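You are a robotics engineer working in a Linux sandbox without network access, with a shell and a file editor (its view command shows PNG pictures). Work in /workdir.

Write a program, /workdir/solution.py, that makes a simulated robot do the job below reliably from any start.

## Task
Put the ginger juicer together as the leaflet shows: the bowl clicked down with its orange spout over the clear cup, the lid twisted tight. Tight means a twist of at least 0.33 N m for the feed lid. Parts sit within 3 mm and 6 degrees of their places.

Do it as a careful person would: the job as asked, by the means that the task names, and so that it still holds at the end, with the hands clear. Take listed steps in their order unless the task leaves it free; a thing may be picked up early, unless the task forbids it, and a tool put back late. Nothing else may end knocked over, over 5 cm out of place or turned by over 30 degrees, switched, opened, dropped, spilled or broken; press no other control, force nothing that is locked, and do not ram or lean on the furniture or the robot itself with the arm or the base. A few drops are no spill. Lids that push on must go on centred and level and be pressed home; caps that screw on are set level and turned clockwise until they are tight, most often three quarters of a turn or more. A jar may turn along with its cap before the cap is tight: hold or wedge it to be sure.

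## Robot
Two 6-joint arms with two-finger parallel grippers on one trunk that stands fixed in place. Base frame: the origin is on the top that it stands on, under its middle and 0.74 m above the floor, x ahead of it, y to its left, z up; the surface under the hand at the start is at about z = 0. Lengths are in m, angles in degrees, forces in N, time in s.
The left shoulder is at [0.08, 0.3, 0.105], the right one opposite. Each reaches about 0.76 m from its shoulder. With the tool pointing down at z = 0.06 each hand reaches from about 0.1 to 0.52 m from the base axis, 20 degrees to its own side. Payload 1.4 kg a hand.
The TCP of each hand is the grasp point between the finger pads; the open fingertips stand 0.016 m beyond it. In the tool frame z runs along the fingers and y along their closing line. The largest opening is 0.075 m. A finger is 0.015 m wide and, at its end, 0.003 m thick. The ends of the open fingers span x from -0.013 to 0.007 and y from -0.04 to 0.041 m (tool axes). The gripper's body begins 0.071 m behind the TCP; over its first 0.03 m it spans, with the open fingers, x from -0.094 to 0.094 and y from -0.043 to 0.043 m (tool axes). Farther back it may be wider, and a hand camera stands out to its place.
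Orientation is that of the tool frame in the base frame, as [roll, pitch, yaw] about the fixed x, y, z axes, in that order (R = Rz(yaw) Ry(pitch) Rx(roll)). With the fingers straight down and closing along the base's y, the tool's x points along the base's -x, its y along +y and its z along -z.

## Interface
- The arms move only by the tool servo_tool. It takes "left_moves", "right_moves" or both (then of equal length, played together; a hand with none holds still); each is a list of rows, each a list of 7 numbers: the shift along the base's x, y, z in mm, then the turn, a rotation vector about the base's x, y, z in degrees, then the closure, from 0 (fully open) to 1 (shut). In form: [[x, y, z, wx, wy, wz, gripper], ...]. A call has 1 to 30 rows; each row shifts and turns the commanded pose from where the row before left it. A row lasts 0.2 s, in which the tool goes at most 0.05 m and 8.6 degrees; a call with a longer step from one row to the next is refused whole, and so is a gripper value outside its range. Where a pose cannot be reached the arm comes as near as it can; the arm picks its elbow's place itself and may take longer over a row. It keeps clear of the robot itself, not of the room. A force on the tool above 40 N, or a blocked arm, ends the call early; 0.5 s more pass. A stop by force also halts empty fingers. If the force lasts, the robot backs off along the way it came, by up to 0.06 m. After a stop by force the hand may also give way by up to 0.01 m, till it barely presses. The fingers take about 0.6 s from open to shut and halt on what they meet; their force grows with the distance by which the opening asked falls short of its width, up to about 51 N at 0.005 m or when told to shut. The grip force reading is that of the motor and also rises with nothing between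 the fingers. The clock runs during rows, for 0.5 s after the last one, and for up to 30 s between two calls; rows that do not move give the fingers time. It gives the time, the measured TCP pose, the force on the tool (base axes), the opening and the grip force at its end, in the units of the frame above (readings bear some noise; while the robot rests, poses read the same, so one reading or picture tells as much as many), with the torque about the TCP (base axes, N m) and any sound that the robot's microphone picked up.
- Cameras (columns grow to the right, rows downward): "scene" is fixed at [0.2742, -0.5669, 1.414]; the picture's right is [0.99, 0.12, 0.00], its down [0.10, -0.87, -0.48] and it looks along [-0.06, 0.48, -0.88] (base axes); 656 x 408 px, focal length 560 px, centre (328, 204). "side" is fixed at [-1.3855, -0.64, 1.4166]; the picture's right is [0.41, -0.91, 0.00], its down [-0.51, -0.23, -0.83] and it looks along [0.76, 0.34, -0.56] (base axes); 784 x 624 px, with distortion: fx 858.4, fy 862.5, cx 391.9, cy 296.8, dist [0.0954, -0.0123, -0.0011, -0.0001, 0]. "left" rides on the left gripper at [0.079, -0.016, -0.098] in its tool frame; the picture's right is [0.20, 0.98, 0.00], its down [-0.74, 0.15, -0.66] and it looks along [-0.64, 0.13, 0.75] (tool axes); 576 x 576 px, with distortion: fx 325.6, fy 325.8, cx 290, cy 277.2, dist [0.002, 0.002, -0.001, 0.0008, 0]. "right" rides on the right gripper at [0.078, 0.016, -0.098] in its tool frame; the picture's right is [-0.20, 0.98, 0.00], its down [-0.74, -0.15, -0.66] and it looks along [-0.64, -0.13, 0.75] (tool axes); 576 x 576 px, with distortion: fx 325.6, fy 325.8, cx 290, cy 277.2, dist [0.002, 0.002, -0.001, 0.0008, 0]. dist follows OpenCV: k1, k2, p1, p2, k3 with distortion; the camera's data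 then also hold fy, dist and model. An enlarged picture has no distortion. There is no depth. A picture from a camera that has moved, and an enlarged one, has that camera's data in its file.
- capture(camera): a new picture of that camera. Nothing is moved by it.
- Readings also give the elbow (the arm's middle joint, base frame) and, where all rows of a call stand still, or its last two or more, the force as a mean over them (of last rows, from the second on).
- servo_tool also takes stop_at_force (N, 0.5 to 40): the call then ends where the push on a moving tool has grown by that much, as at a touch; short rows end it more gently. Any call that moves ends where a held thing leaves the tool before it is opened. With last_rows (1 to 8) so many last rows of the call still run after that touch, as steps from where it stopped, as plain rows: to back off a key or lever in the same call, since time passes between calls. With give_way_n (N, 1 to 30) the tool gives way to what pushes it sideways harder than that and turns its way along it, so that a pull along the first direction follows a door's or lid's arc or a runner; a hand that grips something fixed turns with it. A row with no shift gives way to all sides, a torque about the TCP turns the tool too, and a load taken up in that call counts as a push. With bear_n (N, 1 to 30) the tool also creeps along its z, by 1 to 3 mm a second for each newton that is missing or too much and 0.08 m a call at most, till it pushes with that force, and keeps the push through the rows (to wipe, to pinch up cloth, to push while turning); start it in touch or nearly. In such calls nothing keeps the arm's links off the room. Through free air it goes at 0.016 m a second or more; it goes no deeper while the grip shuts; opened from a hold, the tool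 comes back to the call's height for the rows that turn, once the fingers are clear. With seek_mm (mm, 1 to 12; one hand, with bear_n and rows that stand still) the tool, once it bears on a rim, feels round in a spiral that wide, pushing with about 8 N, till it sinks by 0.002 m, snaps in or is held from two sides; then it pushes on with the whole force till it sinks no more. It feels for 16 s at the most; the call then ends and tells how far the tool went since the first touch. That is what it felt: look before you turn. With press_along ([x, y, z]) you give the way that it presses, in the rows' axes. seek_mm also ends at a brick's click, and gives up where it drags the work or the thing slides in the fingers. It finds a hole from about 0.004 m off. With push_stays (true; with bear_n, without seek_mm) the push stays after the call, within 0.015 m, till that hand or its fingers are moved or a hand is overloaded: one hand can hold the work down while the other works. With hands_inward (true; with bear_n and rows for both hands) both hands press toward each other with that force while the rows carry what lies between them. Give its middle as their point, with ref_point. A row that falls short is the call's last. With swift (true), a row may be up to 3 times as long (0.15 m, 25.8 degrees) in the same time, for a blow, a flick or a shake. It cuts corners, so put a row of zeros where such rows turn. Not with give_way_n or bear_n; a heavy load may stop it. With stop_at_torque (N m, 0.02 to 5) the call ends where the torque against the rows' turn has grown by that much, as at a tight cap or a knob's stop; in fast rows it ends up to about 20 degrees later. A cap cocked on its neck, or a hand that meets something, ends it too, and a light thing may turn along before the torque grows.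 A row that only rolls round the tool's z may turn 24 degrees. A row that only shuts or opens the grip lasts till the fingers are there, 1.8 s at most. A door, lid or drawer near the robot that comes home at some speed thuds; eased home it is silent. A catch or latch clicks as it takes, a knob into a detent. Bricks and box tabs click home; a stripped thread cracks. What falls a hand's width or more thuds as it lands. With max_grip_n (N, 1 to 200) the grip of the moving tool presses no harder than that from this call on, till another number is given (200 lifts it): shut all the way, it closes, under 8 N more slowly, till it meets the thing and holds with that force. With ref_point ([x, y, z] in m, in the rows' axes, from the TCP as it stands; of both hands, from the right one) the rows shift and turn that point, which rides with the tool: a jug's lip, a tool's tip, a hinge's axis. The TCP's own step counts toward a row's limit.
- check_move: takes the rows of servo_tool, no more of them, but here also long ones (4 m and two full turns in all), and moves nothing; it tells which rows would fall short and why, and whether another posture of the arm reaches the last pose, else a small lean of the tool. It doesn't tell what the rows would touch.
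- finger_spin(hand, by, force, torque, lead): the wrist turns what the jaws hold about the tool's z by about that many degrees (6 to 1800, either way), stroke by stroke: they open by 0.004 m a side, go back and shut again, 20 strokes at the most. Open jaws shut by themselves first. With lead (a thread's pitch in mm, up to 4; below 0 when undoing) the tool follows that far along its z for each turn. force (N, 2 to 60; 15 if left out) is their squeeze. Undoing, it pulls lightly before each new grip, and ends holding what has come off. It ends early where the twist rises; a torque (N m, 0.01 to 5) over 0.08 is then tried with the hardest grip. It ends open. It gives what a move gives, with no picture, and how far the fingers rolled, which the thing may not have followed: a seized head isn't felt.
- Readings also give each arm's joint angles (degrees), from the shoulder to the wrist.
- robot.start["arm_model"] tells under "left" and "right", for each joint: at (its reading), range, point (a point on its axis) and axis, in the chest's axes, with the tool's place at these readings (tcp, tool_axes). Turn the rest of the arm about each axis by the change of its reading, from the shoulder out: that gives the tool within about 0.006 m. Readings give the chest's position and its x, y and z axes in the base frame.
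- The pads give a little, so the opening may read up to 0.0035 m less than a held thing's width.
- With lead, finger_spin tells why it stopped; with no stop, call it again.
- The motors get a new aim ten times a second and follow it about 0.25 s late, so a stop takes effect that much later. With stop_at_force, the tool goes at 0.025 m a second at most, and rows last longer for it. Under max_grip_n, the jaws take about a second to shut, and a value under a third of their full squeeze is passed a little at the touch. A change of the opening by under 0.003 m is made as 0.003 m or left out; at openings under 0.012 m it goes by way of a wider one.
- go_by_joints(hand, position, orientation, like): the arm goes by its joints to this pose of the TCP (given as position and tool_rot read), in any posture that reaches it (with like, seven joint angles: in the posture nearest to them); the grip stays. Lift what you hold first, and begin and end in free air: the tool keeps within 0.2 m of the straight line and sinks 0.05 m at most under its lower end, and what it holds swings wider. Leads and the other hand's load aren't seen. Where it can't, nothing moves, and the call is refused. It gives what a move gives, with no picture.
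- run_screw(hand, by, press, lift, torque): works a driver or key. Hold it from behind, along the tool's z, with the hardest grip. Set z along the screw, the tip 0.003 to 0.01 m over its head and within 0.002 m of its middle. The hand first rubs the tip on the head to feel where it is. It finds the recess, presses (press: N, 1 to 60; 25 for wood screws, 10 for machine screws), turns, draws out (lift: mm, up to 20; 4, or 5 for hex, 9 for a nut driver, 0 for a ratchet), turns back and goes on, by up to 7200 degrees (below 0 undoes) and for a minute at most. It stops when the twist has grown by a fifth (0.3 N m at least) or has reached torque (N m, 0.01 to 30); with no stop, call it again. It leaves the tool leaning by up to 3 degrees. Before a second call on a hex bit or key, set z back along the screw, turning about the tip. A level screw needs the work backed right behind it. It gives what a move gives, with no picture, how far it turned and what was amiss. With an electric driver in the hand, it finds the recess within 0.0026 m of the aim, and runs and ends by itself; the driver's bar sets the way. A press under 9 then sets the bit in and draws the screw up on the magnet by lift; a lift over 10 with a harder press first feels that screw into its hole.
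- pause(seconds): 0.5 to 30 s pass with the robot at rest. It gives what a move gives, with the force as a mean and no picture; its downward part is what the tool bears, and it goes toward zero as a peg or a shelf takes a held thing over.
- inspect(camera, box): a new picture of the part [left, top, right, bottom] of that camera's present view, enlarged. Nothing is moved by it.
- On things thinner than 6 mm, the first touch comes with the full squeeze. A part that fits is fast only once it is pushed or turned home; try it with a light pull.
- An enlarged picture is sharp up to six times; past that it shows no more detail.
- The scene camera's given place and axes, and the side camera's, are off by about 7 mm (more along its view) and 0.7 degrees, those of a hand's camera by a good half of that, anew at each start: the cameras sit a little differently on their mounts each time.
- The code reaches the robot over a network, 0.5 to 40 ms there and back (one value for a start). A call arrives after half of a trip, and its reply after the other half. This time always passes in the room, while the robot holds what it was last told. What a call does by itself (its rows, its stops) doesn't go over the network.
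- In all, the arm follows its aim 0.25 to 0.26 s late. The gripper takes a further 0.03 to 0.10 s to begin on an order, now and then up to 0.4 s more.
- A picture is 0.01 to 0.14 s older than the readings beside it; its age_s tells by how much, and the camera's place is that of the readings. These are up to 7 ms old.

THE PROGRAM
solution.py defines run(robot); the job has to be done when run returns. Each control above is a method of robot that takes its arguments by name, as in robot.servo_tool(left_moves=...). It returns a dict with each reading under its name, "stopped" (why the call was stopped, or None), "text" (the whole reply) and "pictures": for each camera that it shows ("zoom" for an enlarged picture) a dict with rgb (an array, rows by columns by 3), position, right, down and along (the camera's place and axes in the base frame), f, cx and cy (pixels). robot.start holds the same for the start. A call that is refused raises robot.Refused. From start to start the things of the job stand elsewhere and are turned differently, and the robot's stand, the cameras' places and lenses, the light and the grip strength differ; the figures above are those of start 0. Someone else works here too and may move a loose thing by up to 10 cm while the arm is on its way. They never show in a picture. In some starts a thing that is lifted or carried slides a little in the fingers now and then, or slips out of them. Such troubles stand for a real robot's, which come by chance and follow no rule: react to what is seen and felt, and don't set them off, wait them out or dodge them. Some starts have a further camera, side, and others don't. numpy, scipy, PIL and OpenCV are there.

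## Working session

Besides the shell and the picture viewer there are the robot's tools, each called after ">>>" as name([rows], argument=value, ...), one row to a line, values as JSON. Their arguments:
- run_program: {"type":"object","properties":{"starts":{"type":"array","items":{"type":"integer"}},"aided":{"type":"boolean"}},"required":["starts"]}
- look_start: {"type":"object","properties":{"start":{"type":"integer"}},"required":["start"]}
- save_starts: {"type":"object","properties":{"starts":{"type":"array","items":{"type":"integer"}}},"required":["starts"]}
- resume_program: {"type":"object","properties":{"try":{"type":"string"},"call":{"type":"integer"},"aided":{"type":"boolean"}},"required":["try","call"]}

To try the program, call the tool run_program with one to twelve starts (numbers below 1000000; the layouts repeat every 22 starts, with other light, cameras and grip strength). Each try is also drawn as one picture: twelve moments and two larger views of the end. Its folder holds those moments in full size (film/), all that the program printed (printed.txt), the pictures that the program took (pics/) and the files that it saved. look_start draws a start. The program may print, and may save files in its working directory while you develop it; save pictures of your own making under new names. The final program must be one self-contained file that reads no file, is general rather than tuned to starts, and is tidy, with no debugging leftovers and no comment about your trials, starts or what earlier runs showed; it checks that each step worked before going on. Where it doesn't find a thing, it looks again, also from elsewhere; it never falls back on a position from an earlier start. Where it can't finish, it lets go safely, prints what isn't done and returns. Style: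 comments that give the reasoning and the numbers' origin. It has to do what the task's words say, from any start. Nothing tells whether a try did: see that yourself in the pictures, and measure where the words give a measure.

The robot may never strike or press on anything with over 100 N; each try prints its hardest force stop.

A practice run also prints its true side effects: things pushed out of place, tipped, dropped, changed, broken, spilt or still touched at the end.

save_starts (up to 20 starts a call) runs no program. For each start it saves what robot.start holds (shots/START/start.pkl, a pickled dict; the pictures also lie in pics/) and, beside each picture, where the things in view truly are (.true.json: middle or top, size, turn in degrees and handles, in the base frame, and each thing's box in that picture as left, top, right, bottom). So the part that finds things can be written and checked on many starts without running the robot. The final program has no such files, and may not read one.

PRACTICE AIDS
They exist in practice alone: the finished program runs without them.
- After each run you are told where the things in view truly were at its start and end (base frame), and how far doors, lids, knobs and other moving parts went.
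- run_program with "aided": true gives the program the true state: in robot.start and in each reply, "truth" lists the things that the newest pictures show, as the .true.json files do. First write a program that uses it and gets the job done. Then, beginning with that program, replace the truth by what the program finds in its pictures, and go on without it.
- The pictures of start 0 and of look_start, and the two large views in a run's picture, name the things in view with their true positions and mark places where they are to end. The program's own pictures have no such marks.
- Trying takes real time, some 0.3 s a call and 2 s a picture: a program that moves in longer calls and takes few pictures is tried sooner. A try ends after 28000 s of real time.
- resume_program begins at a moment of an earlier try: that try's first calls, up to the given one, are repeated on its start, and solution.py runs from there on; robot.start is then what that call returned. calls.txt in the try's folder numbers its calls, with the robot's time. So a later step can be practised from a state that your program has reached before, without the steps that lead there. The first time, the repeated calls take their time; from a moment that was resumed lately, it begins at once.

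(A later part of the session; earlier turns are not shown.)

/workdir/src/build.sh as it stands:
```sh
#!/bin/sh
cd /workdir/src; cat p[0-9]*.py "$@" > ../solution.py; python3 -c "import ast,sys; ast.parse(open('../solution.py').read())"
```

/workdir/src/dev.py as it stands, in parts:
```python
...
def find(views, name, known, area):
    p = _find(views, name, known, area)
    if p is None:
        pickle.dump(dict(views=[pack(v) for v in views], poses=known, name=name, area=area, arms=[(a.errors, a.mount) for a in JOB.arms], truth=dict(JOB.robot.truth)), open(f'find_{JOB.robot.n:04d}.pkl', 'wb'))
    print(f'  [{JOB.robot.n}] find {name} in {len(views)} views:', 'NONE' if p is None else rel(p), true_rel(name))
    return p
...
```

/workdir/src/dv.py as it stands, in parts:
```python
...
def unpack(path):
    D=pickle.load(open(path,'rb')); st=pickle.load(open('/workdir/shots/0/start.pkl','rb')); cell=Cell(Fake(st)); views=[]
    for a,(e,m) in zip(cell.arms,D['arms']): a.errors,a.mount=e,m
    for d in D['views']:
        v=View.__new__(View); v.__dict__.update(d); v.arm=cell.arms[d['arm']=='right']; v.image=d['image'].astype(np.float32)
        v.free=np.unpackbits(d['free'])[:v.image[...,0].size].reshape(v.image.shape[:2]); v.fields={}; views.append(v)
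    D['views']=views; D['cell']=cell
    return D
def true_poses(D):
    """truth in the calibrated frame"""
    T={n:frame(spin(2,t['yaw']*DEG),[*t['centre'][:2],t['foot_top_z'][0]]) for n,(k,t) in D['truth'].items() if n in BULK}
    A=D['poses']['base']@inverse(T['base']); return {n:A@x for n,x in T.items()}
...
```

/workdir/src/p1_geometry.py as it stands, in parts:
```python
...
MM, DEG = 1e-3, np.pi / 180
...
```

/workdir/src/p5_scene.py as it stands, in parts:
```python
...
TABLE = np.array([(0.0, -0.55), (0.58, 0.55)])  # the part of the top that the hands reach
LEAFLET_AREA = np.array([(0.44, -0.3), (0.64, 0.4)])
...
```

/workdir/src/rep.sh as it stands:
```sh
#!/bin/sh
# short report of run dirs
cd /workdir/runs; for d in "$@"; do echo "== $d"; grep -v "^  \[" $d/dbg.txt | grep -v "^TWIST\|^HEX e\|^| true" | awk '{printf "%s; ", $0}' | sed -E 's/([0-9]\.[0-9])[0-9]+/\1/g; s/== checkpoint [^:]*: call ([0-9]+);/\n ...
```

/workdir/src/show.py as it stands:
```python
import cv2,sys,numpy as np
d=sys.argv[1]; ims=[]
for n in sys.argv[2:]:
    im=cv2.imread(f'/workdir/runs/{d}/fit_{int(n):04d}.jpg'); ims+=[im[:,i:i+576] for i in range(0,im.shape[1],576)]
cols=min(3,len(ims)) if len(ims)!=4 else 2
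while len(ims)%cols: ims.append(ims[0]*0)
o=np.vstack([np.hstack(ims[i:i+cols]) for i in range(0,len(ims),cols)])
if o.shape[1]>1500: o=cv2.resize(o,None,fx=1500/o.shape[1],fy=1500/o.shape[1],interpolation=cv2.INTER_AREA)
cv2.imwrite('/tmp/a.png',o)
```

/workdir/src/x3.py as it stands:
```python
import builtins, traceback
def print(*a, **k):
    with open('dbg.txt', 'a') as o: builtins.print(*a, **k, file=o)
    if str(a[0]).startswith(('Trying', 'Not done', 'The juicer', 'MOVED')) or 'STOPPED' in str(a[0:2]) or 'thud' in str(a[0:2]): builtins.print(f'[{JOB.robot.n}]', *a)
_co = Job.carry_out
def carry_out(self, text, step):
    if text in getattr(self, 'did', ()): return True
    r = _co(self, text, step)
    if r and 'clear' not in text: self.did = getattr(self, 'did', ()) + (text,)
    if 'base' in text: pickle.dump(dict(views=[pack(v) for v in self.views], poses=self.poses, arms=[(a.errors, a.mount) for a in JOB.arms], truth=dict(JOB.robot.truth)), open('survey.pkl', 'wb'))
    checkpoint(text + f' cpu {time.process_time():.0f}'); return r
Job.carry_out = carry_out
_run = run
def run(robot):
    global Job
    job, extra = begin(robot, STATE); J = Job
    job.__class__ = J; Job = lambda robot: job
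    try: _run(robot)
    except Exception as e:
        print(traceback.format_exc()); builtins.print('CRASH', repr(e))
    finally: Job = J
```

```bash
cd /workdir/src; ./rep.sh 037_start67 037_start68 037_start69 037_start71 037_start73 037_start74 037_start75; python3 show.py 037_start73 574 582 591 600
```

```text
== 037_start67
[73] juice cup right 40; G1 0.8; S 1.0 0.0 0.2 0.5; [120] pulp cup left 45; G0 0.3; S 0.8 -0.2 1.6 0.5; [164] bowl left 25 [0.4 0.2]; bowl left 30; G0 -5.6; G0 -3.1; S 0.1 1.3 0.1 0.4; [235] PUSH 15  PUSH 24 [-2.4 -1.3 20.7] heard: snap; [249] cage left 40; G0 -0.4; S 0.6 -0.0 0.2 0.5; [292] strainer left 50; Trying to set the strainer in its place: the fingers came down on the strainer.; strainer left 50; G0 -0.5; G0 1.4; S 0.4 -0.5 1.1 0.4; [358] auger right 45; MOVED auger between 369 and 370: [0.4, -0.0, 0.0] -> [0.4, -0.1, 0.0] tilt 0 mounted False; Trying to set the auger in its place: the auger is no longer where it was.; auger right 45; auger right 45; G0 1.3; HEX 0.0 15.1; S 0.3 -0.3 1.2 0.6; [438] lid right 50; G1 -0.0; S 0.5 0.2 0.1 0.5; [486] S 1.9 1.0 0.1 0.3; [530] pusher right 55; G0 1.1; S 1.6 -0.1 0.2 0.8; [566] [570] The juicer is put together.; 

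== 037_start68
[73] juice cup right 40; G0 2.4; S 0.8 0.7 0.9 0.4; [116] pulp cup left 35; G0 0.2; S 0.7 -0.4 0.6 0.4; [161] bowl left 25; G0 -1.5; G1 -0.4; S 0.0 0.9 0.2 0.4; [212] PUSH 15  PUSH 24  PUSH 32 [ 3.2 -1.  28.9] heard: snap; [227] cage left 40; G0 -0.1; S 0.3 0.0 0.1 0.5; [265] strainer left 40; G0 -0.5; G0 0.6; S 0.1 0.0 0.0 0.5; [314] auger left 45; G0 0.5; HEX 7.0 12.9; S 0.8 0.2 0.2 0.5; [365] lid right 55; G1 -2.8; S 0.5 -0.0 0.2 0.4; [414] S 0.8 -1.0 0.2 0.4; [467] pusher right 65; G0 1.9; S 1.6 -0.4 0.2 0.8; [509] [514] The juicer is put together.; 

== 037_start69
[75] juice cup right 30; G0 0.7; S 1.1 0.0 0.3 0.6; [120] pulp cup left 40; G0 1.0; S 0.2 -0.8 2.1 0.4; [166] bowl left 25; G0 -0.9; G0 -0.9; S 0.0 1.0 0.2 0.4; [212] PUSH 15  PUSH 24 [-2.8  2.1 20. ] heard: snap; [226] cage left 35; G0 -0.3; S 1.0 0.1 0.1 0.6; [265] strainer left 40; G0 1.1; G0 1.3; S 0.3 0.0 0.1 0.5; [318] auger right 50; G1 -0.2; HEX -7.0 10.5; S 0.8 -0.2 1.0 0.6; [379] lid right 50; G0 0.2; S 0.5 0.0 0.1 0.4; [421] S 0.4 -0.4 0.2 0.5; [468] pusher right 55; G0 -0.3; S 0.3 -0.0 0.1 0.8; [510] [514] The juicer is put together.; 

== 037_start71
[72] juice cup right 40; G0 0.2; S 1.5 -0.0 0.4 0.5; [118] pulp cup left 50; G0 0.2; S 0.5 -0.5 0.4 0.6; [165] bowl left 30; G0 -6.8; G0 -4.4; S 0.1 1.0 0.0 0.4; [207] PUSH 15  PUSH 24 [-2.2 -0.6 20.3] heard: snap; [221] cage right 40; G2 0.8; S 0.2 0.0 0.1 0.6; [273] strainer left 55; G0 -1.2; G0 -2.0; S 0.7 -0.5 0.8 0.4; [322] auger left 50; Trying to set the auger in its place: the fingers came down on the auger.; auger right 45; G0 0.6; HEX 0.0 12.4; S 0.6 0.0 0.1 0.6; [387] lid right 50; G1 0.2; S 0.3 0.0 0.0 0.6; [436] S 2.6 0.7 0.2 0.3; [482] pusher right 55; G1 0.7; S 0.3 -0.2 0.1 0.8; [526] [531] The juicer is put together.;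 

== 037_start73
[73] juice cup right 50; G1 2.5; S 0.5 0.5 1.3 0.5; [122] pulp cup left 50; G3 1.1; S 2.4 1.3 5.4 0.4; pulp cup left 50; G0 0.3; S 1.1 -0.4 0.3 0.4; [229] bowl left 30 [0.4 0.3]; Trying to set the bowl in its place: the left arm was stopped: stopped in row 23 (left hand): the held thing left the tool; the commanded pose is now the measured one.; bowl left 30; G0 -1.8; G0 -0.2; S 0.2 1.1 0.0 0.4; [307] PUSH 15  PUSH 24 [-2.8 -3.7 20. ] heard: snap; [321] cage right 40; G1 -0.0; S 0.7 0.0 0.1 0.6; [368] strainer left 45; G1 0.2; G0 -0.3; S 1.2 -0.2 0.3 0.5; [423] auger right 50; G0 1.0; HEX 28.0 5.8; S 0.3 0.1 0.1 0.6; [477] lid right 45; G1 -1.2; S 0.3 -0.0 0.1 0.5; [527] S 6.1 4.5 1.3 0.3; Trying to twist the lid tight: the lid is no longer where it was.; Trying to twist the lid tight: the lid is no longer where it was.; Trying to twist the lid tight: the lid is no longer where it was.; Trying to twist the lid tight: the lid is no longer where it was.; Trying to twist the lid tight: the lid is no longer where it was.; Trying to twist the lid tight: the lid is no longer where it was.; Trying to twist the lid tight: the lid is no longer where it was.; [635] [638] Not done: twist the lid tight; set the pusher in its place.; 

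== 037_start74
[74] juice cup right 30; G0 1.3; S 0.6 -0.0 0.3 0.5; [117] pulp cup left 45; G0 0.8; S 0.5 -0.2 0.6 0.5; [162] bowl left 30; G0 -6.0; G0 -4.5; S 0.4 1.0 0.1 0.3; [212] PUSH 15  PUSH 24 [-1.7 -0.6 22.7] heard: snap; [226] cage left 45; G1 -0.3; S 0.9 0.0 0.2 0.6; [271] strainer right 40; G0 -0.0; G0 0.4; S 1.2 -0.2 0.4 0.4; [319] auger right 45; G1 0.3; HEX 0.0 17.4; S 0.1 -0.2 0.7 0.6; [374] lid right 45; G2 0.1; S 0.8 0.3 0.1 0.5; [429] S 1.1 1.6 0.8 0.3; [477] pusher right 55; G1 0.3; S 0.3 -0.2 0.2 0.7; [520] [524] The juicer is put together.; 

== 037_start75
[75] juice cup right 45; G0 0.6; S 1.2 1.1 1.5 0.4; [121] pulp cup left 35; G0 0.7; S 1.1 -0.0 2.4 0.4; [167] bowl left 25; G1 -0.9; G0 0.5; S 0.2 1.2 0.3 0.4; [219] PUSH 15  PUSH 24 [-2.1  0.9 20.3] heard: snap; [233] cage left 40; G1 0.4; S 0.3 0.1 0.1 0.5; [277] strainer left 40; G0 0.7; G0 0.9; S 0.1 -0.3 0.2 0.5; [326] auger left 45; G0 0.4; HEX -7.0 15.2; S 1.7 -0.1 1.2 0.5; [380] lid left 45; G1 0.5; S 0.6 -0.0 0.2 0.6; [428] S 0.8 0.9 0.2 0.4; [479] pusher left 55; G1 0.7; S 1.3 -0.2 0.2 0.8; [523] [527] The juicer is put together.; 
[ WARN:0@0.016] global loadsave.cpp:275 findDecoder imread_('/workdir/runs/037_start73/fit_0574.jpg'): can't open/read file: check file path/integrity
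Traceback (most recent call last):
  File "/workdir/src/show.py", line 4, in <module>
    im=cv2.imread(f'/workdir/runs/{d}/fit_{int(n):04d}.jpg'); ims+=[im[:,i:i+576] for i in range(0,im.shape[1],576)]
                                                                                                   ^^^^^^^^
AttributeError: 'NoneType' object has no attribute 'shape'
```

```bash
cd /workdir/runs; grep -h "checkpoint set the juice" 037*/dbg.txt; grep "checkpoint" 037_start73/dbg.txt; ls -l --time-style=full-iso 037_start72/{survey.pkl,log.txt,dbg.txt,printed.txt,calls.txt,film.png} 037_start71/{survey.pkl,fit_00*}| head -9; sed -n '/TWIST 9[0-9]/,$p' 037_start73/dbg.txt | cut -c1-170 | head -20; cd ../src; ./build.sh; cat > t21.py <<'E'
from dv import *
import resource
D=unpack(sys.argv[1]); T=true_poses(D); views=D['views']; known={'base':D['poses']['base']}
for name in ("leaflet", "lid", "cage", "strainer", "pulp cup", "bowl", "pusher", "auger", "juice cup"):
    t=time.time(); p=find(views,name,known,LEAFLET_AREA if name=='leaflet' else TABLE)
    print(name,round(time.time()-t,1),None if p is None else (p-T.get(name,p))[:2,3]/MM,resource.getrusage(0).ru_maxrss//1000)
    if p is not None: known[name]=p
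E
python3 t21.py ../runs/037_start72/survey.pkl
```

```text
== checkpoint set the juice cup in its place cpu 279: call 120
== checkpoint set the juice cup in its place cpu 299: call 116
== checkpoint set the juice cup in its place cpu 268: call 120
== checkpoint set the juice cup in its place cpu 267: call 118
== checkpoint set the juice cup in its place cpu 282: call 122
== checkpoint set the juice cup in its place cpu 274: call 117
== checkpoint set the juice cup in its place cpu 283: call 121
== checkpoint find the juicer's base cpu 23: call 73
== checkpoint set the juice cup in its place cpu 282: call 122
== checkpoint set the pulp cup in its place cpu 292: call 229
== checkpoint set the bowl in its place cpu 300: call 307
== checkpoint click the bowl down cpu 300: call 321
== checkpoint set the cage in its place cpu 305: call 368
== checkpoint set the strainer in its place cpu 310: call 423
== checkpoint set the auger in its place cpu 314: call 477
== checkpoint set the lid in its place cpu 319: call 527
== checkpoint twist the lid tight cpu 321: call 635
== checkpoint take the hands clear cpu 321: call 638
-rw-r--r-- 1 agent agent    87111 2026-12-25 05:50:52.833959471 +0000 037_start71/fit_0083.jpg
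-rw-r--r-- 1 agent agent    75990 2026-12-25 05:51:01.676222654 +0000 037_start71/fit_0089.jpg
-rw-r--r-- 1 agent agent    80573 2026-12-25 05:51:12.280128632 +0000 037_start71/fit_0094.jpg
-rw-r--r-- 1 agent agent 40653180 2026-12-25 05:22:32.008230710 +0000 037_start71/survey.pkl
-rw-r--r-- 1 agent agent     1571 1970-01-01 00:00:00.000000000 +0000 037_start72/calls.txt
-rw-r--r-- 1 agent agent     1050 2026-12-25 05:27:40.732241994 +0000 037_start72/dbg.txt
-rw-r--r-- 1 agent agent  1657556 1970-01-01 00:00:00.000000000 +0000 037_start72/film.png
-rw-r--r-- 1 agent agent    56549 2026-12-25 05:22:24.934080490 +0000 037_start72/log.txt
-rw-r--r-- 1 agent agent      105 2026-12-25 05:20:49.882847755 +0000 037_start72/printed.txt
TWIST 91 read 11 z -1.3 M 0.45 0.30 [ 1.2 -7.2  6.2]
TWIST 92 read 12 z -1.7 M 0.97 0.82 [-1.  -8.1  7.3]
  [573] sits lid (-0.7,0.7,172.1) lean(-0.0,0.2) yaw -0.0 sup 0.32/0.6 moved 1.1mm 0.2d  | true[573] (0,0,171..271) tilt 0 yaw -156
  [573] sits lid (-8.2,-0.2,176.0) lean(1.2,0.5) yaw 127.7 sup 0.38/0.6 moved 8.1mm 1.6d  | true[573] (0,0,171..271) tilt 0 yaw -156
SITS lid 6.108406941318474 4.51175319130509 1.3241960911419963 0.3786026690340341
  [582] reach lid (-8.4,-0.7,176.1) lean(-0.3,0.6) yaw 127.7 sup 0.15/0.6 moved 0.6mm 1.5d  | true[582] (0,0,171..271) tilt 0 yaw -156
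Trying to twist the lid tight: the lid is no longer where it was.
  [591] reach lid (-6.8,0.3,178.2) lean(-3.5,0.2) yaw 127.7 sup 0.16/0.6 moved 2.6mm 4.7d  | true[591] (0,0,171..271) tilt 0 yaw -156
Trying to twist the lid tight: the lid is no longer where it was.
  [600] reach lid (-8.4,-0.3,176.6) lean(-0.7,0.3) yaw 127.7 sup 0.13/0.6 moved 0.6mm 2.0d  | true[600] (0,0,171..271) tilt 0 yaw -156
Trying to twist the lid tight: the lid is no longer where it was.
  [609] reach lid (-6.3,0.1,178.2) lean(-3.7,0.2) yaw 127.8 sup 0.15/0.6 moved 2.9mm 5.0d  | true[609] (0,0,171..271) tilt 0 yaw -156
Trying to twist the lid tight: the lid is no longer where it was.
  [618] reach lid (-7.9,0.4,176.5) lean(-0.6,0.3) yaw 127.7 sup 0.14/0.6 moved 0.8mm 1.8d  | true[618] (0,0,171..271) tilt 0 yaw -156
Trying to twist the lid tight: the lid is no longer where it was.
  [626] reach lid (-8.4,-0.0,176.4) lean(-0.0,0.0) yaw 127.7 sup 0.15/0.6 moved 0.4mm 1.3d  | true[626] (0,0,171..271) tilt 0 yaw -156
Trying to twist the lid tight: the lid is no longer where it was.
  [635] reach lid (-7.6,-0.2,178.5) lean(-3.5,0.4) yaw 127.7 sup 0.17/0.6 moved 2.5mm 4.8d  | true[635] (0,0,171..271) tilt 0 yaw -156
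Trying to twist the lid tight: the lid is no longer where it was.
== checkpoint twist the lid tight cpu 321: call 635
leaflet 14.8 [0. 0.] 406
lid 7.2 [1.161 0.404] 539
cage 11.0 [-1.197 -0.331] 539
strainer 7.7 [-0.755 -0.39 ] 539
pulp cup 4.5 [-0.296 -0.74 ] 539
bowl 12.8 [1.125 0.958] 547
pusher 6.0 [-1.067 -0.138] 547
auger 5.0 [0.446 0.091] 547
juice cup 8.3 [-1.54   0.072] 547
```

```bash
cd /workdir/src; python3 show.py 037_start73 537 573 582 527; sed -n '/checkpoint set the cage/,/Trying/p' ../runs/037_start67/dbg.txt | cut -c1-170; sed -n '/checkpoint set the strainer/,/Trying/p' ../runs/037_start71/dbg.txt | cut -c1-170;  grep -B12 -A1 "^--- 310 " ../runs/037_start67/log.txt | grep "MISS\|force\|joint ang" ; grep -B22 -A1 "^--- 339 " ../runs/037_start71/log.txt | grep "MISS\|force\|joint ang"
```

```text
== checkpoint set the cage in its place cpu 295: call 292
PLAN strainer left 50 None
  [302] look_again strainer (-123.7,-234.0,-0.9) lean(-0.0,0.1) yaw 89.4 sup 0.62/1.0 moved 1.0mm 0.1d  | true[302] (-123,-231,0..80) tilt 0 yaw -35
  [302] look_again lid (194.0,-319.4,0.8) lean(0.0,0.0) yaw 89.4 sup 0.67/1.0 moved 1.7mm 0.0d  | true[302] (195,-319,0..100) tilt 0 yaw 154
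  [308] reach strainer (-124.4,-232.8,2.2) lean(0.1,0.2) yaw 89.4 sup 0.64/0.8 moved 2.6mm 0.2d  | true[308] (-123,-231,0..80) tilt 0 yaw -35
Trying to set the strainer in its place: the fingers came down on the strainer.
== checkpoint set the strainer in its place cpu 287: call 322
PLAN auger left 50 None
  [331] look_again auger (133.8,21.8,-0.7) lean(-0.1,0.2) yaw 91.3 sup 0.53/1.0 moved 2.4mm 0.2d  | true[331] (133,24,0..82) tilt 0 yaw 99
  [337] reach auger (132.9,22.8,2.4) lean(-0.4,0.5) yaw 91.3 sup 0.65/0.9 moved 2.7mm 0.7d  | true[337] (133,24,0..82) tilt 0 yaw 99
Trying to set the auger in its place: the fingers came down on the auger.
right_wrist_force: [-3.3, 3.5, -3.2]
right_mean force: [-2.36, 3.02, -2.75]
right_finger_force: 0.1
right_joint angles: [-50.2, 5.5, 0.0, 73.6, 60.2, 90.3, 0.1]
=== MISS left None [-0.08 -0.46 -0.08 -0.36 -0.16 -0.1 ] mm [ 0.81 -1.44  6.02] lead [-0.27 -1.22 -1.38 -0.22 -0.59 -0.56  0.37  0.73  0.51  1.29  0.67  0.69]
left_wrist_force: [0.7, -0.8, 3.9]
left_mean force: [0.36, -0.47, 3.4]
left_finger_force: 0.1
left_joint angles: [32.3, 30.2, 0.0, 87.0, 23.6, 65.2, -25.0]
right_wrist_force: [-1.8, 3.7, -2.2]
right_mean force: [-2.08, 3.05, -2.96]
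right_finger_force: 0.0
right_joint angles: [-50.2, 5.1, 0.0, 74.3, 60.0, 90.3, 0.4]
=== MISS left None [-0.01 -0.68 -0.39  0.57  0.35 -0.06] mm [0.86 0.6  7.07] lead [-0.3  -1.2  -0.8  -1.52 -0.63 -0.53  0.34  0.71  1.07  0.53  0.62  0.57]
```

View /tmp/a.png

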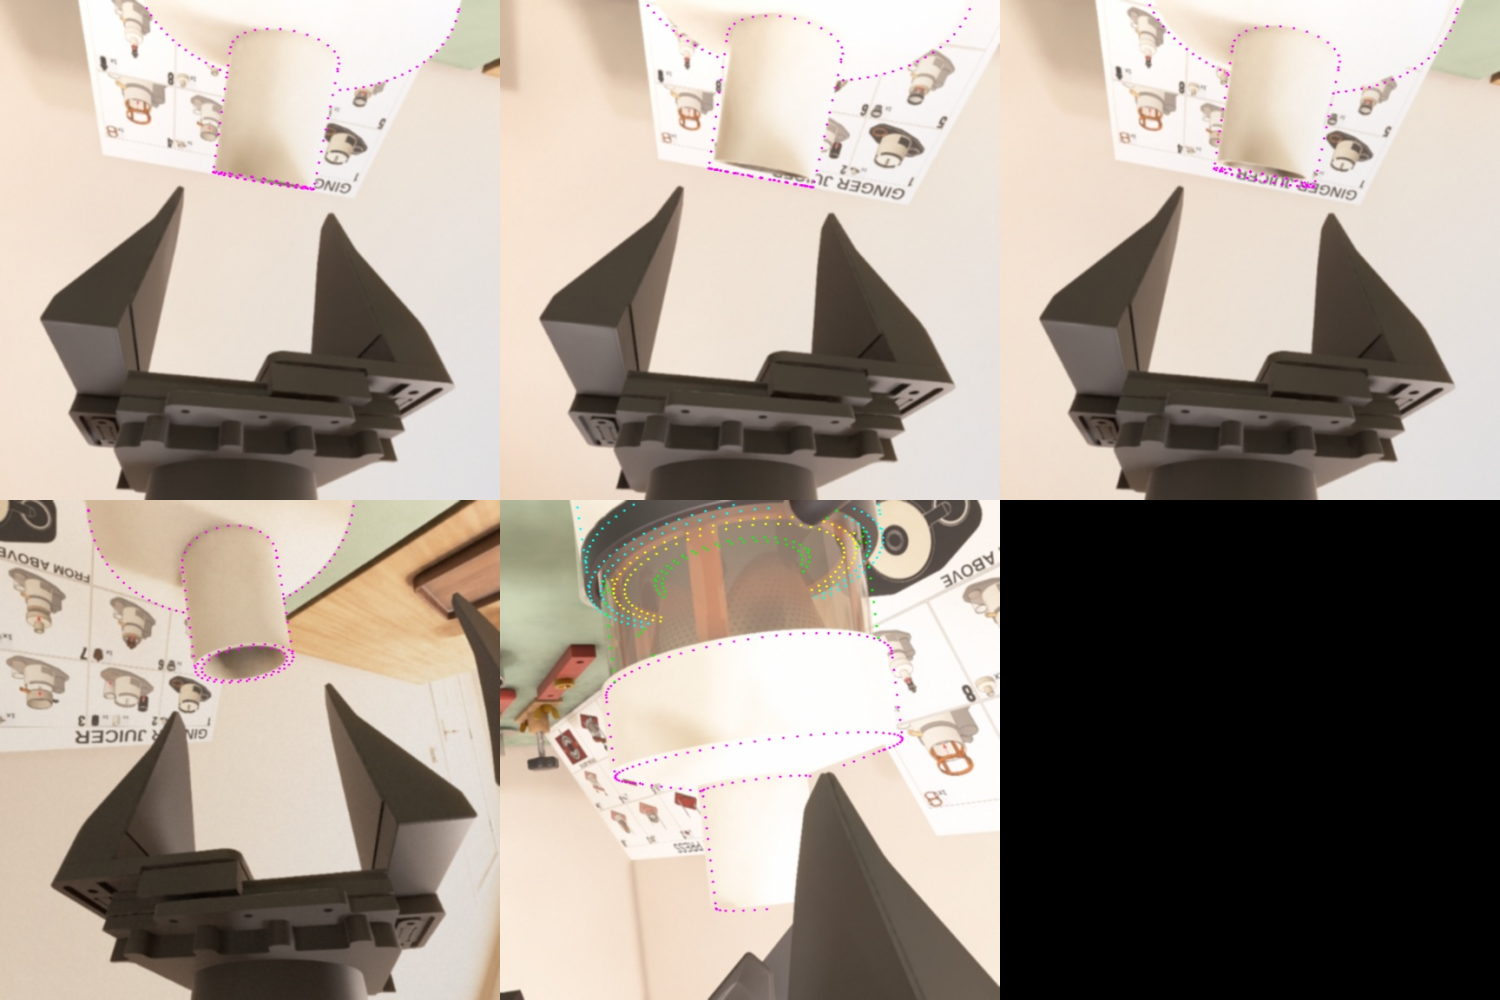

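```bash
cd /workdir/src; wc -l p*.py dev.py x3.py; cat p1_geometry.py p2_shapes.py
```

```text
   222 p1_geometry.py
   204 p2_shapes.py
   235 p3_vision.py
   295 p4_arm.py
   145 p5_scene.py
   115 p6_plan.py
   191 p7_cell.py
   181 p8_job.py
   231 p9_job.py
   106 dev.py
    21 x3.py
  1946 total
"""Puts the ginger juicer together, in the order of its leaflet.

The arms' readings are off by degrees, and the parts fit with a play of 1 to 2 mm. So everything
is measured with the two hand cameras, by laying the parts' known outlines over the edges in the
pictures. The base serves as the gauge from which each arm's errors are learnt. While one hand
sets a part in, the other hand's camera watches from the side.

Lengths are in metres and angles in radians; tables of shapes are written in millimetres.
A frame is a 4 x 4 matrix. Most functions also take arrays of frames or postures.
"""
from contextlib import suppress
from copy import copy
from dataclasses import dataclass, replace
from functools import partial

import cv2
import numpy as np
from scipy.optimize import least_squares
from scipy.spatial.transform import Rotation

MM, DEG = 1e-3, np.pi / 180
UP = np.array([0.0, 0.0, 1.0])


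class Trouble(Exception):
    """A step did not work; the message says what was seen or felt."""


class NoWay(Trouble):
    """A move was not begun, since no way for it was found."""


# ---------------------------------------------------------------------------------------------
# Frames
# ---------------------------------------------------------------------------------------------

def spin(axis, angle):
    """The rotation about x, y or z (axis 0, 1 or 2)."""
    angle = np.asarray(angle, float)
    i, j = (axis + 1) % 3, (axis + 2) % 3
    R = np.zeros(angle.shape + (3, 3))
    R[..., axis, axis] = 1
    R[..., i, i] = R[..., j, j] = np.cos(angle)
    R[..., j, i], R[..., i, j] = np.sin(angle), -np.sin(angle)
    return R


def frame(R=np.eye(3), p=(0, 0, 0)):
    p = np.asarray(p, float)
    T = np.zeros(np.broadcast_shapes(R.shape[:-2], p.shape[:-1]) + (4, 4))
    T[..., :3, :3], T[..., :3, 3], T[..., 3, 3] = R, p, 1
    return T


def inverse(T):
    R = np.swapaxes(T[..., :3, :3], -1, -2)
    return frame(R, -(R @ T[..., :3, 3:])[..., 0])


def carry(T, points):
    """Points given in frame T, in the frame that T is given in."""
    return points @ np.swapaxes(T[..., :3, :3], -1, -2) + T[..., None, :3, 3]


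def twist(v):
    """The frame of a shift v[:3] and a rotation vector v[3:]."""
    return frame(Rotation.from_rotvec(v[..., 3:]).as_matrix(), v[..., :3])


def untwist(T):
    return np.concatenate([T[..., :3, 3], Rotation.from_matrix(T[..., :3, :3]).as_rotvec()], -1)


def raised(T, height):
    return frame(p=np.multiply.outer(height, UP)) @ T


def turned(T, angle):
    """T turned about its own z."""
    return T @ frame(spin(2, angle))


def heading(T):
    return np.arctan2(T[..., 1, 0], T[..., 0, 0])


def lean(T):
    return np.arccos(np.clip(T[..., 2, 2], -1, 1))


def standing(T):
    """T set upright on the table."""
    return frame(spin(2, heading(T)), T[..., :3, 3] * [1, 1, 0])


def on_table(T):
    """Whether a part at T stands upright on the table; the base's plate is 12 mm high."""
    return T[2, 3] < 6 * MM and lean(T) < 5 * DEG


def wrap(angle):
    return (angle + np.pi) % (2 * np.pi) - np.pi


def length(v):
    return np.linalg.norm(v, axis=-1)


def unit(v):
    return v / np.maximum(length(v), 1e-12)[..., None]


def grid(*axes):
    """All combinations of the given values, one to a row."""
    return np.stack(np.meshgrid(*axes, indexing="ij"), -1).reshape(-1, len(axes)).astype(float)


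def spread(shift, turn):
    """Six standard deviations from those of the shifts (mm) and of the turns (degrees)."""
    return np.r_[np.broadcast_to(shift, 3) * MM, np.broadcast_to(turn, 3) * DEG] + 1e-7


# ---------------------------------------------------------------------------------------------
# The arm's build. Lengths and ranges are those of robot.start["arm_model"]; side is 1 for the
# left arm and -1 for its mirror image. A posture q holds the six joints that move.
# ---------------------------------------------------------------------------------------------

SHOULDER_OFFSET, UPPER_ARM, FOREARM, WRIST = 0.02, 0.264, np.array([0.245, 0, 0.060]), 0.074
TCP_FROM_WRIST = np.array([0.044, 0.0, 0.1663])
# The elbow (third) and the wrist's yaw (fifth) are kept from where the arm is singular.
JOINT_RANGE = np.array([[-148, -70, 22, -88, 20, -118], [173, 118, 175, 88, 160, 118]]) * DEG


def foot(side):
    return np.array([0.06, 0.3 * side, 0.105])


def link_frames(side, q):
    """The frames of the upper arm, the forearm, the wrist and the tool."""
    q = np.moveaxis(q, -1, 0)
    upper = frame(spin(2, -side * q[0]), foot(side)) @ frame(spin(1, q[1]), (SHOULDER_OFFSET, 0, 0))
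    fore = upper @ frame(spin(1, q[2] - np.pi / 2), (0, 0, UPPER_ARM))
    wrist = fore @ frame(spin(1, q[3]), FOREARM)
    roll = spin(2, side * (q[4] - np.pi / 2)) @ spin(0, -side * q[5]) @ spin(1, np.pi / 2)
    return upper, fore, wrist, wrist @ frame(roll, (WRIST, 0, 0)) @ frame(p=TCP_FROM_WRIST)


def posture_for(side, T):
    """The posture that puts the tool at T; NaN where it is out of reach."""
    R = T[..., :3, :3]
    x, y, z = np.moveaxis(T[..., :3, 3] - R @ TCP_FROM_WRIST - foot(side), -1, 0)
    azimuth = np.arctan2(y, x)
    # What is left of the rotation is pitch (joints 2 to 4), yaw (joint 5) and roll (joint 6).
    M = spin(2, -azimuth) @ R @ spin(1, -np.pi / 2)
    pitch = wrap(np.arctan2(-M[..., 2, 0], M[..., 0, 0]) - np.pi / 2) + np.pi / 2
    yaw = np.arcsin(np.clip(M[..., 1, 0], -1, 1))
    roll = np.arctan2(-M[..., 1, 2], M[..., 1, 1])
    out, up = np.hypot(x, y) - SHOULDER_OFFSET - WRIST * np.cos(pitch), z + WRIST * np.sin(pitch)
    a, b, c = UPPER_ARM, length(FOREARM), np.hypot(out, up)
    with np.errstate(invalid="ignore"):
        shoulder = np.arctan2(out, up) - np.arccos((a * a + c * c - b * b) / (2 * a * c))
        elbow = np.pi - np.arccos((a * a + b * b - c * c) / (2 * a * b))
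    elbow = elbow + np.arctan2(FOREARM[2], FOREARM[0])
    return np.stack([-side * azimuth, shoulder, elbow, pitch - shoulder - elbow + np.pi / 2,
                     np.pi / 2 + side * yaw, -side * roll], -1)


def joint_room(q):
    """How far the posture is from the nearest end of a joint's range, or from folding over the foot."""
    slope = q[..., 1] + q[..., 2] - np.pi / 2
    out = (SHOULDER_OFFSET + UPPER_ARM * np.sin(q[..., 1]) + FOREARM[0] * np.cos(slope)
           + FOREARM[2] * np.sin(slope) + WRIST * np.cos(slope + q[..., 3]))
    # With the wrist within 0.08 m of the first joint's axis, that joint is nearly singular.
    room = np.minimum(np.minimum(q - JOINT_RANGE[0], JOINT_RANGE[1] - q).min(-1), (out - 0.08) / UPPER_ARM)
    return np.nan_to_num(room, nan=-np.pi)


def tool_axes(azimuth, tilt):
    """Fingers down, swung by tilt toward the azimuth; they close level, the camera is on the low side."""
    return spin(2, azimuth) @ spin(1, np.pi - tilt)


def camera_mount(side):
    """The hand camera's frame (right, down, along) in the tool frame, as the robot gives it."""
    along = unit(np.array([-0.643, 0.133 * side, 0.754]))
    down = unit(np.cross(along, [0.2026 * side, 0.979, 0]))
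    return frame(np.c_[np.cross(down, along), down, along], (0.0785, -0.0164 * side, -0.0976))


# Cross sections of a finger, measured in pictures: z, least x, most x, thickness (tool frame).
FINGER = np.array([(15, -6, 8, 2.5), (-12.5, -26, 8, 6.4), (-34, -46, 8, 15.5),
                   (-48, -93, 8, 21.5), (-71, -93, 5, 25)]) * MM
FULL_WIDTH = 0.075


def finger_corners(width, levels=FINGER[:, 0]):
    """The corners of both fingers' cross sections at these z: (finger, level, corner, xyz)."""
    back, front, thick = (np.interp(-levels, -FINGER[:, 0], FINGER[:, k]) for k in (1, 2, 3))
    one = np.array([[x, width / 2 + y, levels] for x in (back, front) for y in (0 * thick, thick)])
    one = one.transpose(2, 0, 1)
    return np.array([one, one * [1, -1, 1]])


def ball_chain(start, end, radius, count):
    return np.c_[np.linspace(start, end, count), np.full(count, radius)] * MM


def hand_balls(side, width):
    """Balls (x, y, z, radius) that stand for the gripper and its camera, in the tool frame."""
    corners = finger_corners(width, np.array([15, 8, 0, -12, -24, -36, -48, -66]) * MM)
    points = np.vstack([corners.reshape(-1, 3), (corners[:, 4:, 1] + corners[:, 4:, 3]).reshape(-1, 3) / 2])
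    body = np.c_[grid([-80, -44, -8], [-34, 0, 34], [-76]), np.full(9, 17)] * MM
    camera = ball_chain((30, -8 * side, -95), (84, -17 * side, -103), 0, 3)
    camera[:, 3] = np.array([12, 12, 27]) * MM
    return np.vstack([np.c_[points, np.zeros(len(points))], body, camera,
                      ball_chain((-44, 0, -110), (-44, 0, -170), 36, 3)])


# Balls for the upper arm, the forearm and the wrist, in their frames.
LINK_BALLS = (ball_chain((0, 0, 0), (0, 0, 264), 45, 6),
              ball_chain((45, 0, 55), (245, 0, 60), 42, 5),
              ball_chain((37, 0, 0), (74, 0, 0), 42, 2))


# ---------------------------------------------------------------------------------------------
# The things' shapes, measured in enlarged pictures from many sides
# ---------------------------------------------------------------------------------------------

# A tint weighs red, green and blue so that a body comes out higher than what lies behind it.
DARK, PALE, RUDDY, CLEAR = (-1, -1, -1), (1, 0, 0), (1, -1, 0), (0, 0, 0)


class Lathed:
    """A body of revolution about the z of frame `at`.

    profile: corners (radius, z), counter-clockwise, so that the outside is met going up.
    quiet:   corners that make no edge in a picture.
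    rough:   sides whose silhouette is not the profile's.
    gap:     half the width of a cut right through the body along x.
    """

    def __init__(self, profile, tint, at=np.eye(4), quiet=(), rough=(), gap=0):
        self.profile = np.array(profile, float) * MM
        self.tint, self.at, self.quiet, self.rough, self.gap = tint, at, quiet, rough, gap * MM
        self.sides = np.roll(self.profile, -1, 0) - self.profile
        self.normals = unit(self.sides[:, ::-1] * [1, -1])

    def edges(self, eye, step):
        """Points on the rims and flanks seen from eye: place, tangent, normal, whether on the silhouette."""
        eye = carry(inverse(self.at), eye[None])[0]
        eye_radius, eye_angle = max(length(eye[:2]), 1e-6), np.arctan2(eye[1], eye[0])
        rows = [np.zeros((0, 9))]  # radius, z, angle; tangent (out, up, around); normal (out, up); silhouette
        for i, (corner, side, normal) in enumerate(zip(self.profile, self.sides, self.normals)):
            if corner[0] > 0 and i not in self.quiet:
                count = max(8, int(2 * np.pi * corner[0] / step))
                rim = np.tile(np.r_[corner, 0, 0, 0, 1, unit(normal + self.normals[i - 1]), 0], (count, 1))
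                rim[:, 2] = (np.arange(count) + 0.37 * i) * 2 * np.pi / count
                to_eye = np.c_[eye_radius * np.cos(rim[:, 2] - eye_angle), np.full(count, eye[2])] - corner
                rim[:, 8] = (to_eye @ normal > 0) != (to_eye @ self.normals[i - 1] > 0)
                rows.append(rim)
            if normal[0] > 0.2 and i not in self.rough:
                # The silhouette lies where the line of sight is square to the normal.
                cos = (normal @ corner - normal[1] * eye[2]) / (normal[0] * eye_radius)
                count = round(length(side) / step)
                for sign in (-1, 1) if abs(cos) < 0.98 and count else ():
                    line = np.tile(np.r_[corner, eye_angle + sign * np.arccos(cos), unit(side), 0, normal, 1],
                                   (count, 1))
                    line[:, :2] += np.outer((np.arange(count) + 0.5) / count, side)
                    rows.append(line)
        rows = np.vstack(rows)
        rows = rows[abs(rows[:, 0] * np.sin(rows[:, 2])) >= self.gap]
        r, z, angle, out, up, around, n_out, n_up, silhouette = rows.T
        c, s, R = np.cos(angle), np.sin(angle), self.at[:3, :3].T
        return (carry(self.at, np.c_[r * c, r * s, z]),
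                np.c_[out * c - around * s, out * s + around * c, up] @ R,
                np.c_[n_out * c, n_out * s, n_up] @ R, silhouette > 0)

    def hides(self, points, eye):
        """Whether the line from each point to the eye crosses one of the profile's cones."""
        if self.tint == CLEAR:
            return np.zeros(len(points), bool)
        local = carry(inverse(self.at), np.vstack([points, eye]))
        (x, y, z), (dx, dy, dz) = local[:-1].T[..., None], (local[-1] - local[:-1]).T[..., None]
        (r0, z0), (dr, rise) = self.profile.T, self.sides.T
        rise = np.where(rise == 0, 2e-5, rise)  # a flat ring is taken as a very flat cone
        e, f = r0 + dr / rise * (z - z0), dr / rise * dz
        a, b, c = dx * dx + dy * dy - f * f, x * dx + y * dy - e * f, x * x + y * y - e * e
        with np.errstate(invalid="ignore", divide="ignore"):
            t = (-b + np.multiply.outer([-1, 1], np.sqrt(b * b - a * c))) / a
        u = (z + t * dz - z0) / rise
        return ((t > 0) & (t < 1) & (u >= 0) & (u <= 1)).any((0, 2))


class Slab:
    """A flat thing with a clockwise outline in the xy plane of frame `at`; it hides nothing."""

    def __init__(self, outline, thickness, tint, at=np.eye(4)):
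        self.corners, self.thickness = np.array(outline, float) * MM, thickness * MM
        self.tint, self.at = tint, at

    def edges(self, eye, step):
        eye = carry(inverse(self.at), eye[None])[0]
        rows = []
        for start, end in zip(self.corners, np.roll(self.corners, -1, 0)):
            along = unit(end - start)
            normal = np.array([-along[1], along[0]])
            # The silhouette is the lower edge on the near side and the upper edge on the far side.
            z, up = (0.3 * MM, -1) if (eye[:2] - start) @ normal > 0 else (self.thickness - 0.4 * MM, 1)
            count = max(1, round(length(end - start) / step))
            rows += [[*(start + u * (end - start)), z, *along, 0, *normal, up]
                     for u in (np.arange(count) + 0.5) / count]
        rows, R = np.array(rows), self.at[:3, :3].T
        return carry(self.at, rows[:, :3]), rows[:, 3:6] @ R, unit(rows[:, 6:]) @ R, np.ones(len(rows), bool)

    def hides(self, points, eye):
        return np.zeros(len(points), bool)


def tube(inner, outer, low, high, tint, **options):
    return Lathed([(outer, low), (outer, high), (inner, high), (inner, low)], tint, **options)


def spout(sign, tint):
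    return Lathed([(0, 58), (7.3, 58), (7.3, 100), (0, 100)], tint, quiet=(1, 2),
                  at=frame(spin(1, sign * np.pi / 2), (0, 0, 10 * MM)))


RING_OFFSET = 108 * MM  # from the base's axis to each cup's ring; the orange one lies toward +x
CUP = [(0, 0), (25.8, 0), (28.5, 80), (25.8, 80), (23.5, 2), (0, 2)]
PLATE_QUARTER = np.array([(48, 76), (56, 74.5), (125, 50), (135, 45), (142, 37), (146, 24)])
PLATE_HALF = np.vstack([PLATE_QUARTER, PLATE_QUARTER[::-1] * [1, -1]])
MOTOR = Lathed([(0, 12), (68.2, 12), (64.8, 115), (0, 115)], PALE, quiet=(2,))
BOWL = [tube(55, 58, 5, 66, CLEAR, quiet=(0, 3)),
        Lathed([(9.5, 0), (58, 0), (58, 5), (34.5, 5), (34.5, 11), (31.5, 11), (31.5, 5), (9.5, 5)],
               DARK, quiet=(0, 3, 6))]
SPOUTS = [spout(1, RUDDY), spout(-1, DARK)]
LEAFLET_WIDTH, LEAFLET_SLOPE, LEAFLET_LEAN = 424, 302, 28.3 * DEG

# Every shape stands on z = 0 about its own z axis. The bowl's orange spout points along +x.
SHAPES = {
    "motor": [MOTOR, tube(59.5, 64.7, 115, 127.5, DARK)],
    "base": [MOTOR, tube(59.5, 64.7, 115, 127.5, DARK, gap=14),
             Slab(np.vstack([PLATE_HALF, -PLATE_HALF]), 12, DARK),
             tube(28, 31.5, 12, 16, CLEAR, quiet=(0, 3), at=frame(p=(RING_OFFSET, 0, 0))),
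             tube(28, 31.5, 12, 16, CLEAR, quiet=(0, 3), at=frame(p=(-RING_OFFSET, 0, 0)))],
    "juice cup": [Lathed(CUP, CLEAR)],
    "pulp cup": [Lathed(CUP, DARK, quiet=(4,))],
    "round of the bowl": BOWL,
    "spouts": SPOUTS,
    "bowl": BOWL + SPOUTS,
    "cage": [tube(48.9, 53.8, 0, 8, RUDDY), tube(48.9, 53.8, 60, 70, RUDDY)],
    "strainer": [Lathed([(9, 0), (30, 0), (30, 10), (45.5, 62), (47, 62), (47, 80), (43, 80), (43, 62),
                         (27, 10), (27, 3), (9, 3)], DARK, quiet=(0, 3, 9))],
    "auger": [Lathed([(0, 0), (23, 0), (30.4, 54), (26, 61), (9, 63), (9, 82), (0, 82)], RUDDY, rough=(1,))],
    "lid": [Lathed([(59.5, 0), (62.5, 0), (62.5, 36.5), (24.2, 46.5), (24.2, 100), (21.2, 100),
                    (21.2, 43), (59.5, 33)], PALE, quiet=(0, 7))],
    "pusher": [Lathed([(0, 0), (19, 0), (19, 55), (24, 55), (24, 61), (13, 61), (14.4, 80.4), (12, 83),
                       (0, 83)], DARK, quiet=(2,))],
    # The printed face rises from the leaflet's y axis and leans back toward +x.
    "leaflet": [Slab(grid([0, LEAFLET_SLOPE], [-LEAFLET_WIDTH / 2, LEAFLET_WIDTH / 2])[[0, 1, 3, 2]], 0.7, PALE,
                     at=frame(spin(1, LEAFLET_LEAN - np.pi / 2)))],
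}

# For keeping clear, each thing is a set of upright tubes: x, y, inner and outer radius, z from, z to.
BULK = {name: np.array(tubes, float) * MM for name, tubes in {
    "base": [(0, 0, 0, 68, 0, 115), (0, 0, 59, 66, 115, 128), (0, 0, 0, 8, 115, 151),
             (-95, 0, 0, 55, 0, 16), (95, 0, 0, 55, 0, 16)],
    "juice cup": [(0, 0, 25, 28.5, 0, 80)],
    "pulp cup": [(0, 0, 25, 28.5, 0, 80)],
    "bowl": [(0, 0, 55, 58, 0, 66), (0, 0, 0, 58, 0, 11)]
            + [(x, 0, 0, 10, 0, 18) for x in (-100, -84, -68, 68, 84, 100)],
    "cage": [(0, 0, 49, 54, 0, 70)],
    "strainer": [(0, 0, 43, 47, 62, 80), (0, 0, 0, 45, 0, 55)],
    "auger": [(0, 0, 0, 33, 0, 57), (0, 0, 0, 26, 57, 62), (0, 0, 0, 9, 62, 82)],
    "lid": [(0, 0, 0, 62.5, 0, 40), (0, 0, 0, 45, 40, 46), (0, 0, 0, 24.2, 46, 100)],
    "pusher": [(0, 0, 0, 19, 0, 55), (0, 0, 0, 24, 55, 61), (0, 0, 0, 14.4, 61, 83)],
}.items()}


def height_of(name):
    return BULK[name][:, 5].max()


def part_balls(name):
    """Balls on the outside of a part, in its own frame."""
    points = [np.zeros((1, 3))]
    for x, y, _, radius, low, high in BULK[name]:
        angle, z = grid(np.linspace(0, 2 * np.pi, 3 + int(radius / (6 * MM)), endpoint=False),
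                        np.linspace(low, high, 1 + int(np.ceil((high - low) / (40 * MM))))).T
        points.append(np.c_[x + radius * np.cos(angle), y + radius * np.sin(angle), z])
    points = np.vstack(points)
    return np.c_[points, np.zeros(len(points))]


@dataclass
class Part:
    """How a loose part is held and where it belongs; lengths in mm, forces in N."""
    name: str
    wall: float     # radius of the wall that is pinched; 0 where the fingers span the part
    tips: float     # height on the part down to which the fingertips reach
    opening: float  # of the fingers as they come and go
    width: float    # what the opening reads with the part held
    force: float    # of the grip
    weight: float
    seat: tuple     # x and z of its place in the base's frame
    gates: tuple    # heights over its place, just short of a tight spot, each with how well it is lined up there
    drop: float     # the height over its place at which it is let go
    slant: float    # the most that it may seem to lean when in its place, in degrees
    swing: int = 0  # by how many times 10 degrees it may have to be turned either way to go in


# In the leaflet's order. The cage and the strainer stand only 9 and 10 mm proud of what surrounds
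# them, so the fingers may reach no deeper. The lid's seat is the start of its thread. The strainer
# and the lid are let go just over their last tight spot: free, they centre themselves from 2.5 mm off.
# A part that rests on a rim leans by 3 degrees, a cup by 4.4; the auger's flights blur its lean.
PARTS = {part.name: part for part in (
    Part("juice cup", 0, 52, 75, 54.5, 18, 0.3, (108, 12), ((7.5, 1.5),), 0.5, 3.2),
    Part("pulp cup", 0, 52, 75, 54.5, 18, 0.3, (-108, 12), ((7.5, 1.5),), 0.5, 3.2),
    Part("bowl", 56.5, 42, 32, 3.5, 50, 1.2, (0, 115), ((39.5, 2.2), (16, 1.5)), 2.5, 2.2),
    Part("cage", 51.3, 59.5, 30, 3.5, 50, 0.3, (0, 120), ((64.5, 1.3),), 3, 2.2),
    Part("strainer", 45, 68.5, 30, 3.5, 50, 0.6, (0, 120), ((34.5, 2.0), (10, 2.0)), 10, 2.2),
    Part("auger", 0, 65, 44, 17, 50, 2.0, (0, 124), ((30.5, 2.0),), 1, 6, swing=3),
    Part("lid", 0, 70, 75, 47.5, 50, 1.0, (0, 175), ((7, 1.3),), 7, 2.2),
    Part("pusher", 0, 63.5, 56, 27, 40, 0.5, (0, 216.5), ((58.5, 2.0),), 1.5, 3.2))}
# The bowl clicks only under a push through its middle: with the fingertips on its floor, astride the shaft.
BOWL_FLOOR = replace(PARTS["bowl"], wall=0, tips=5, opening=36)
```

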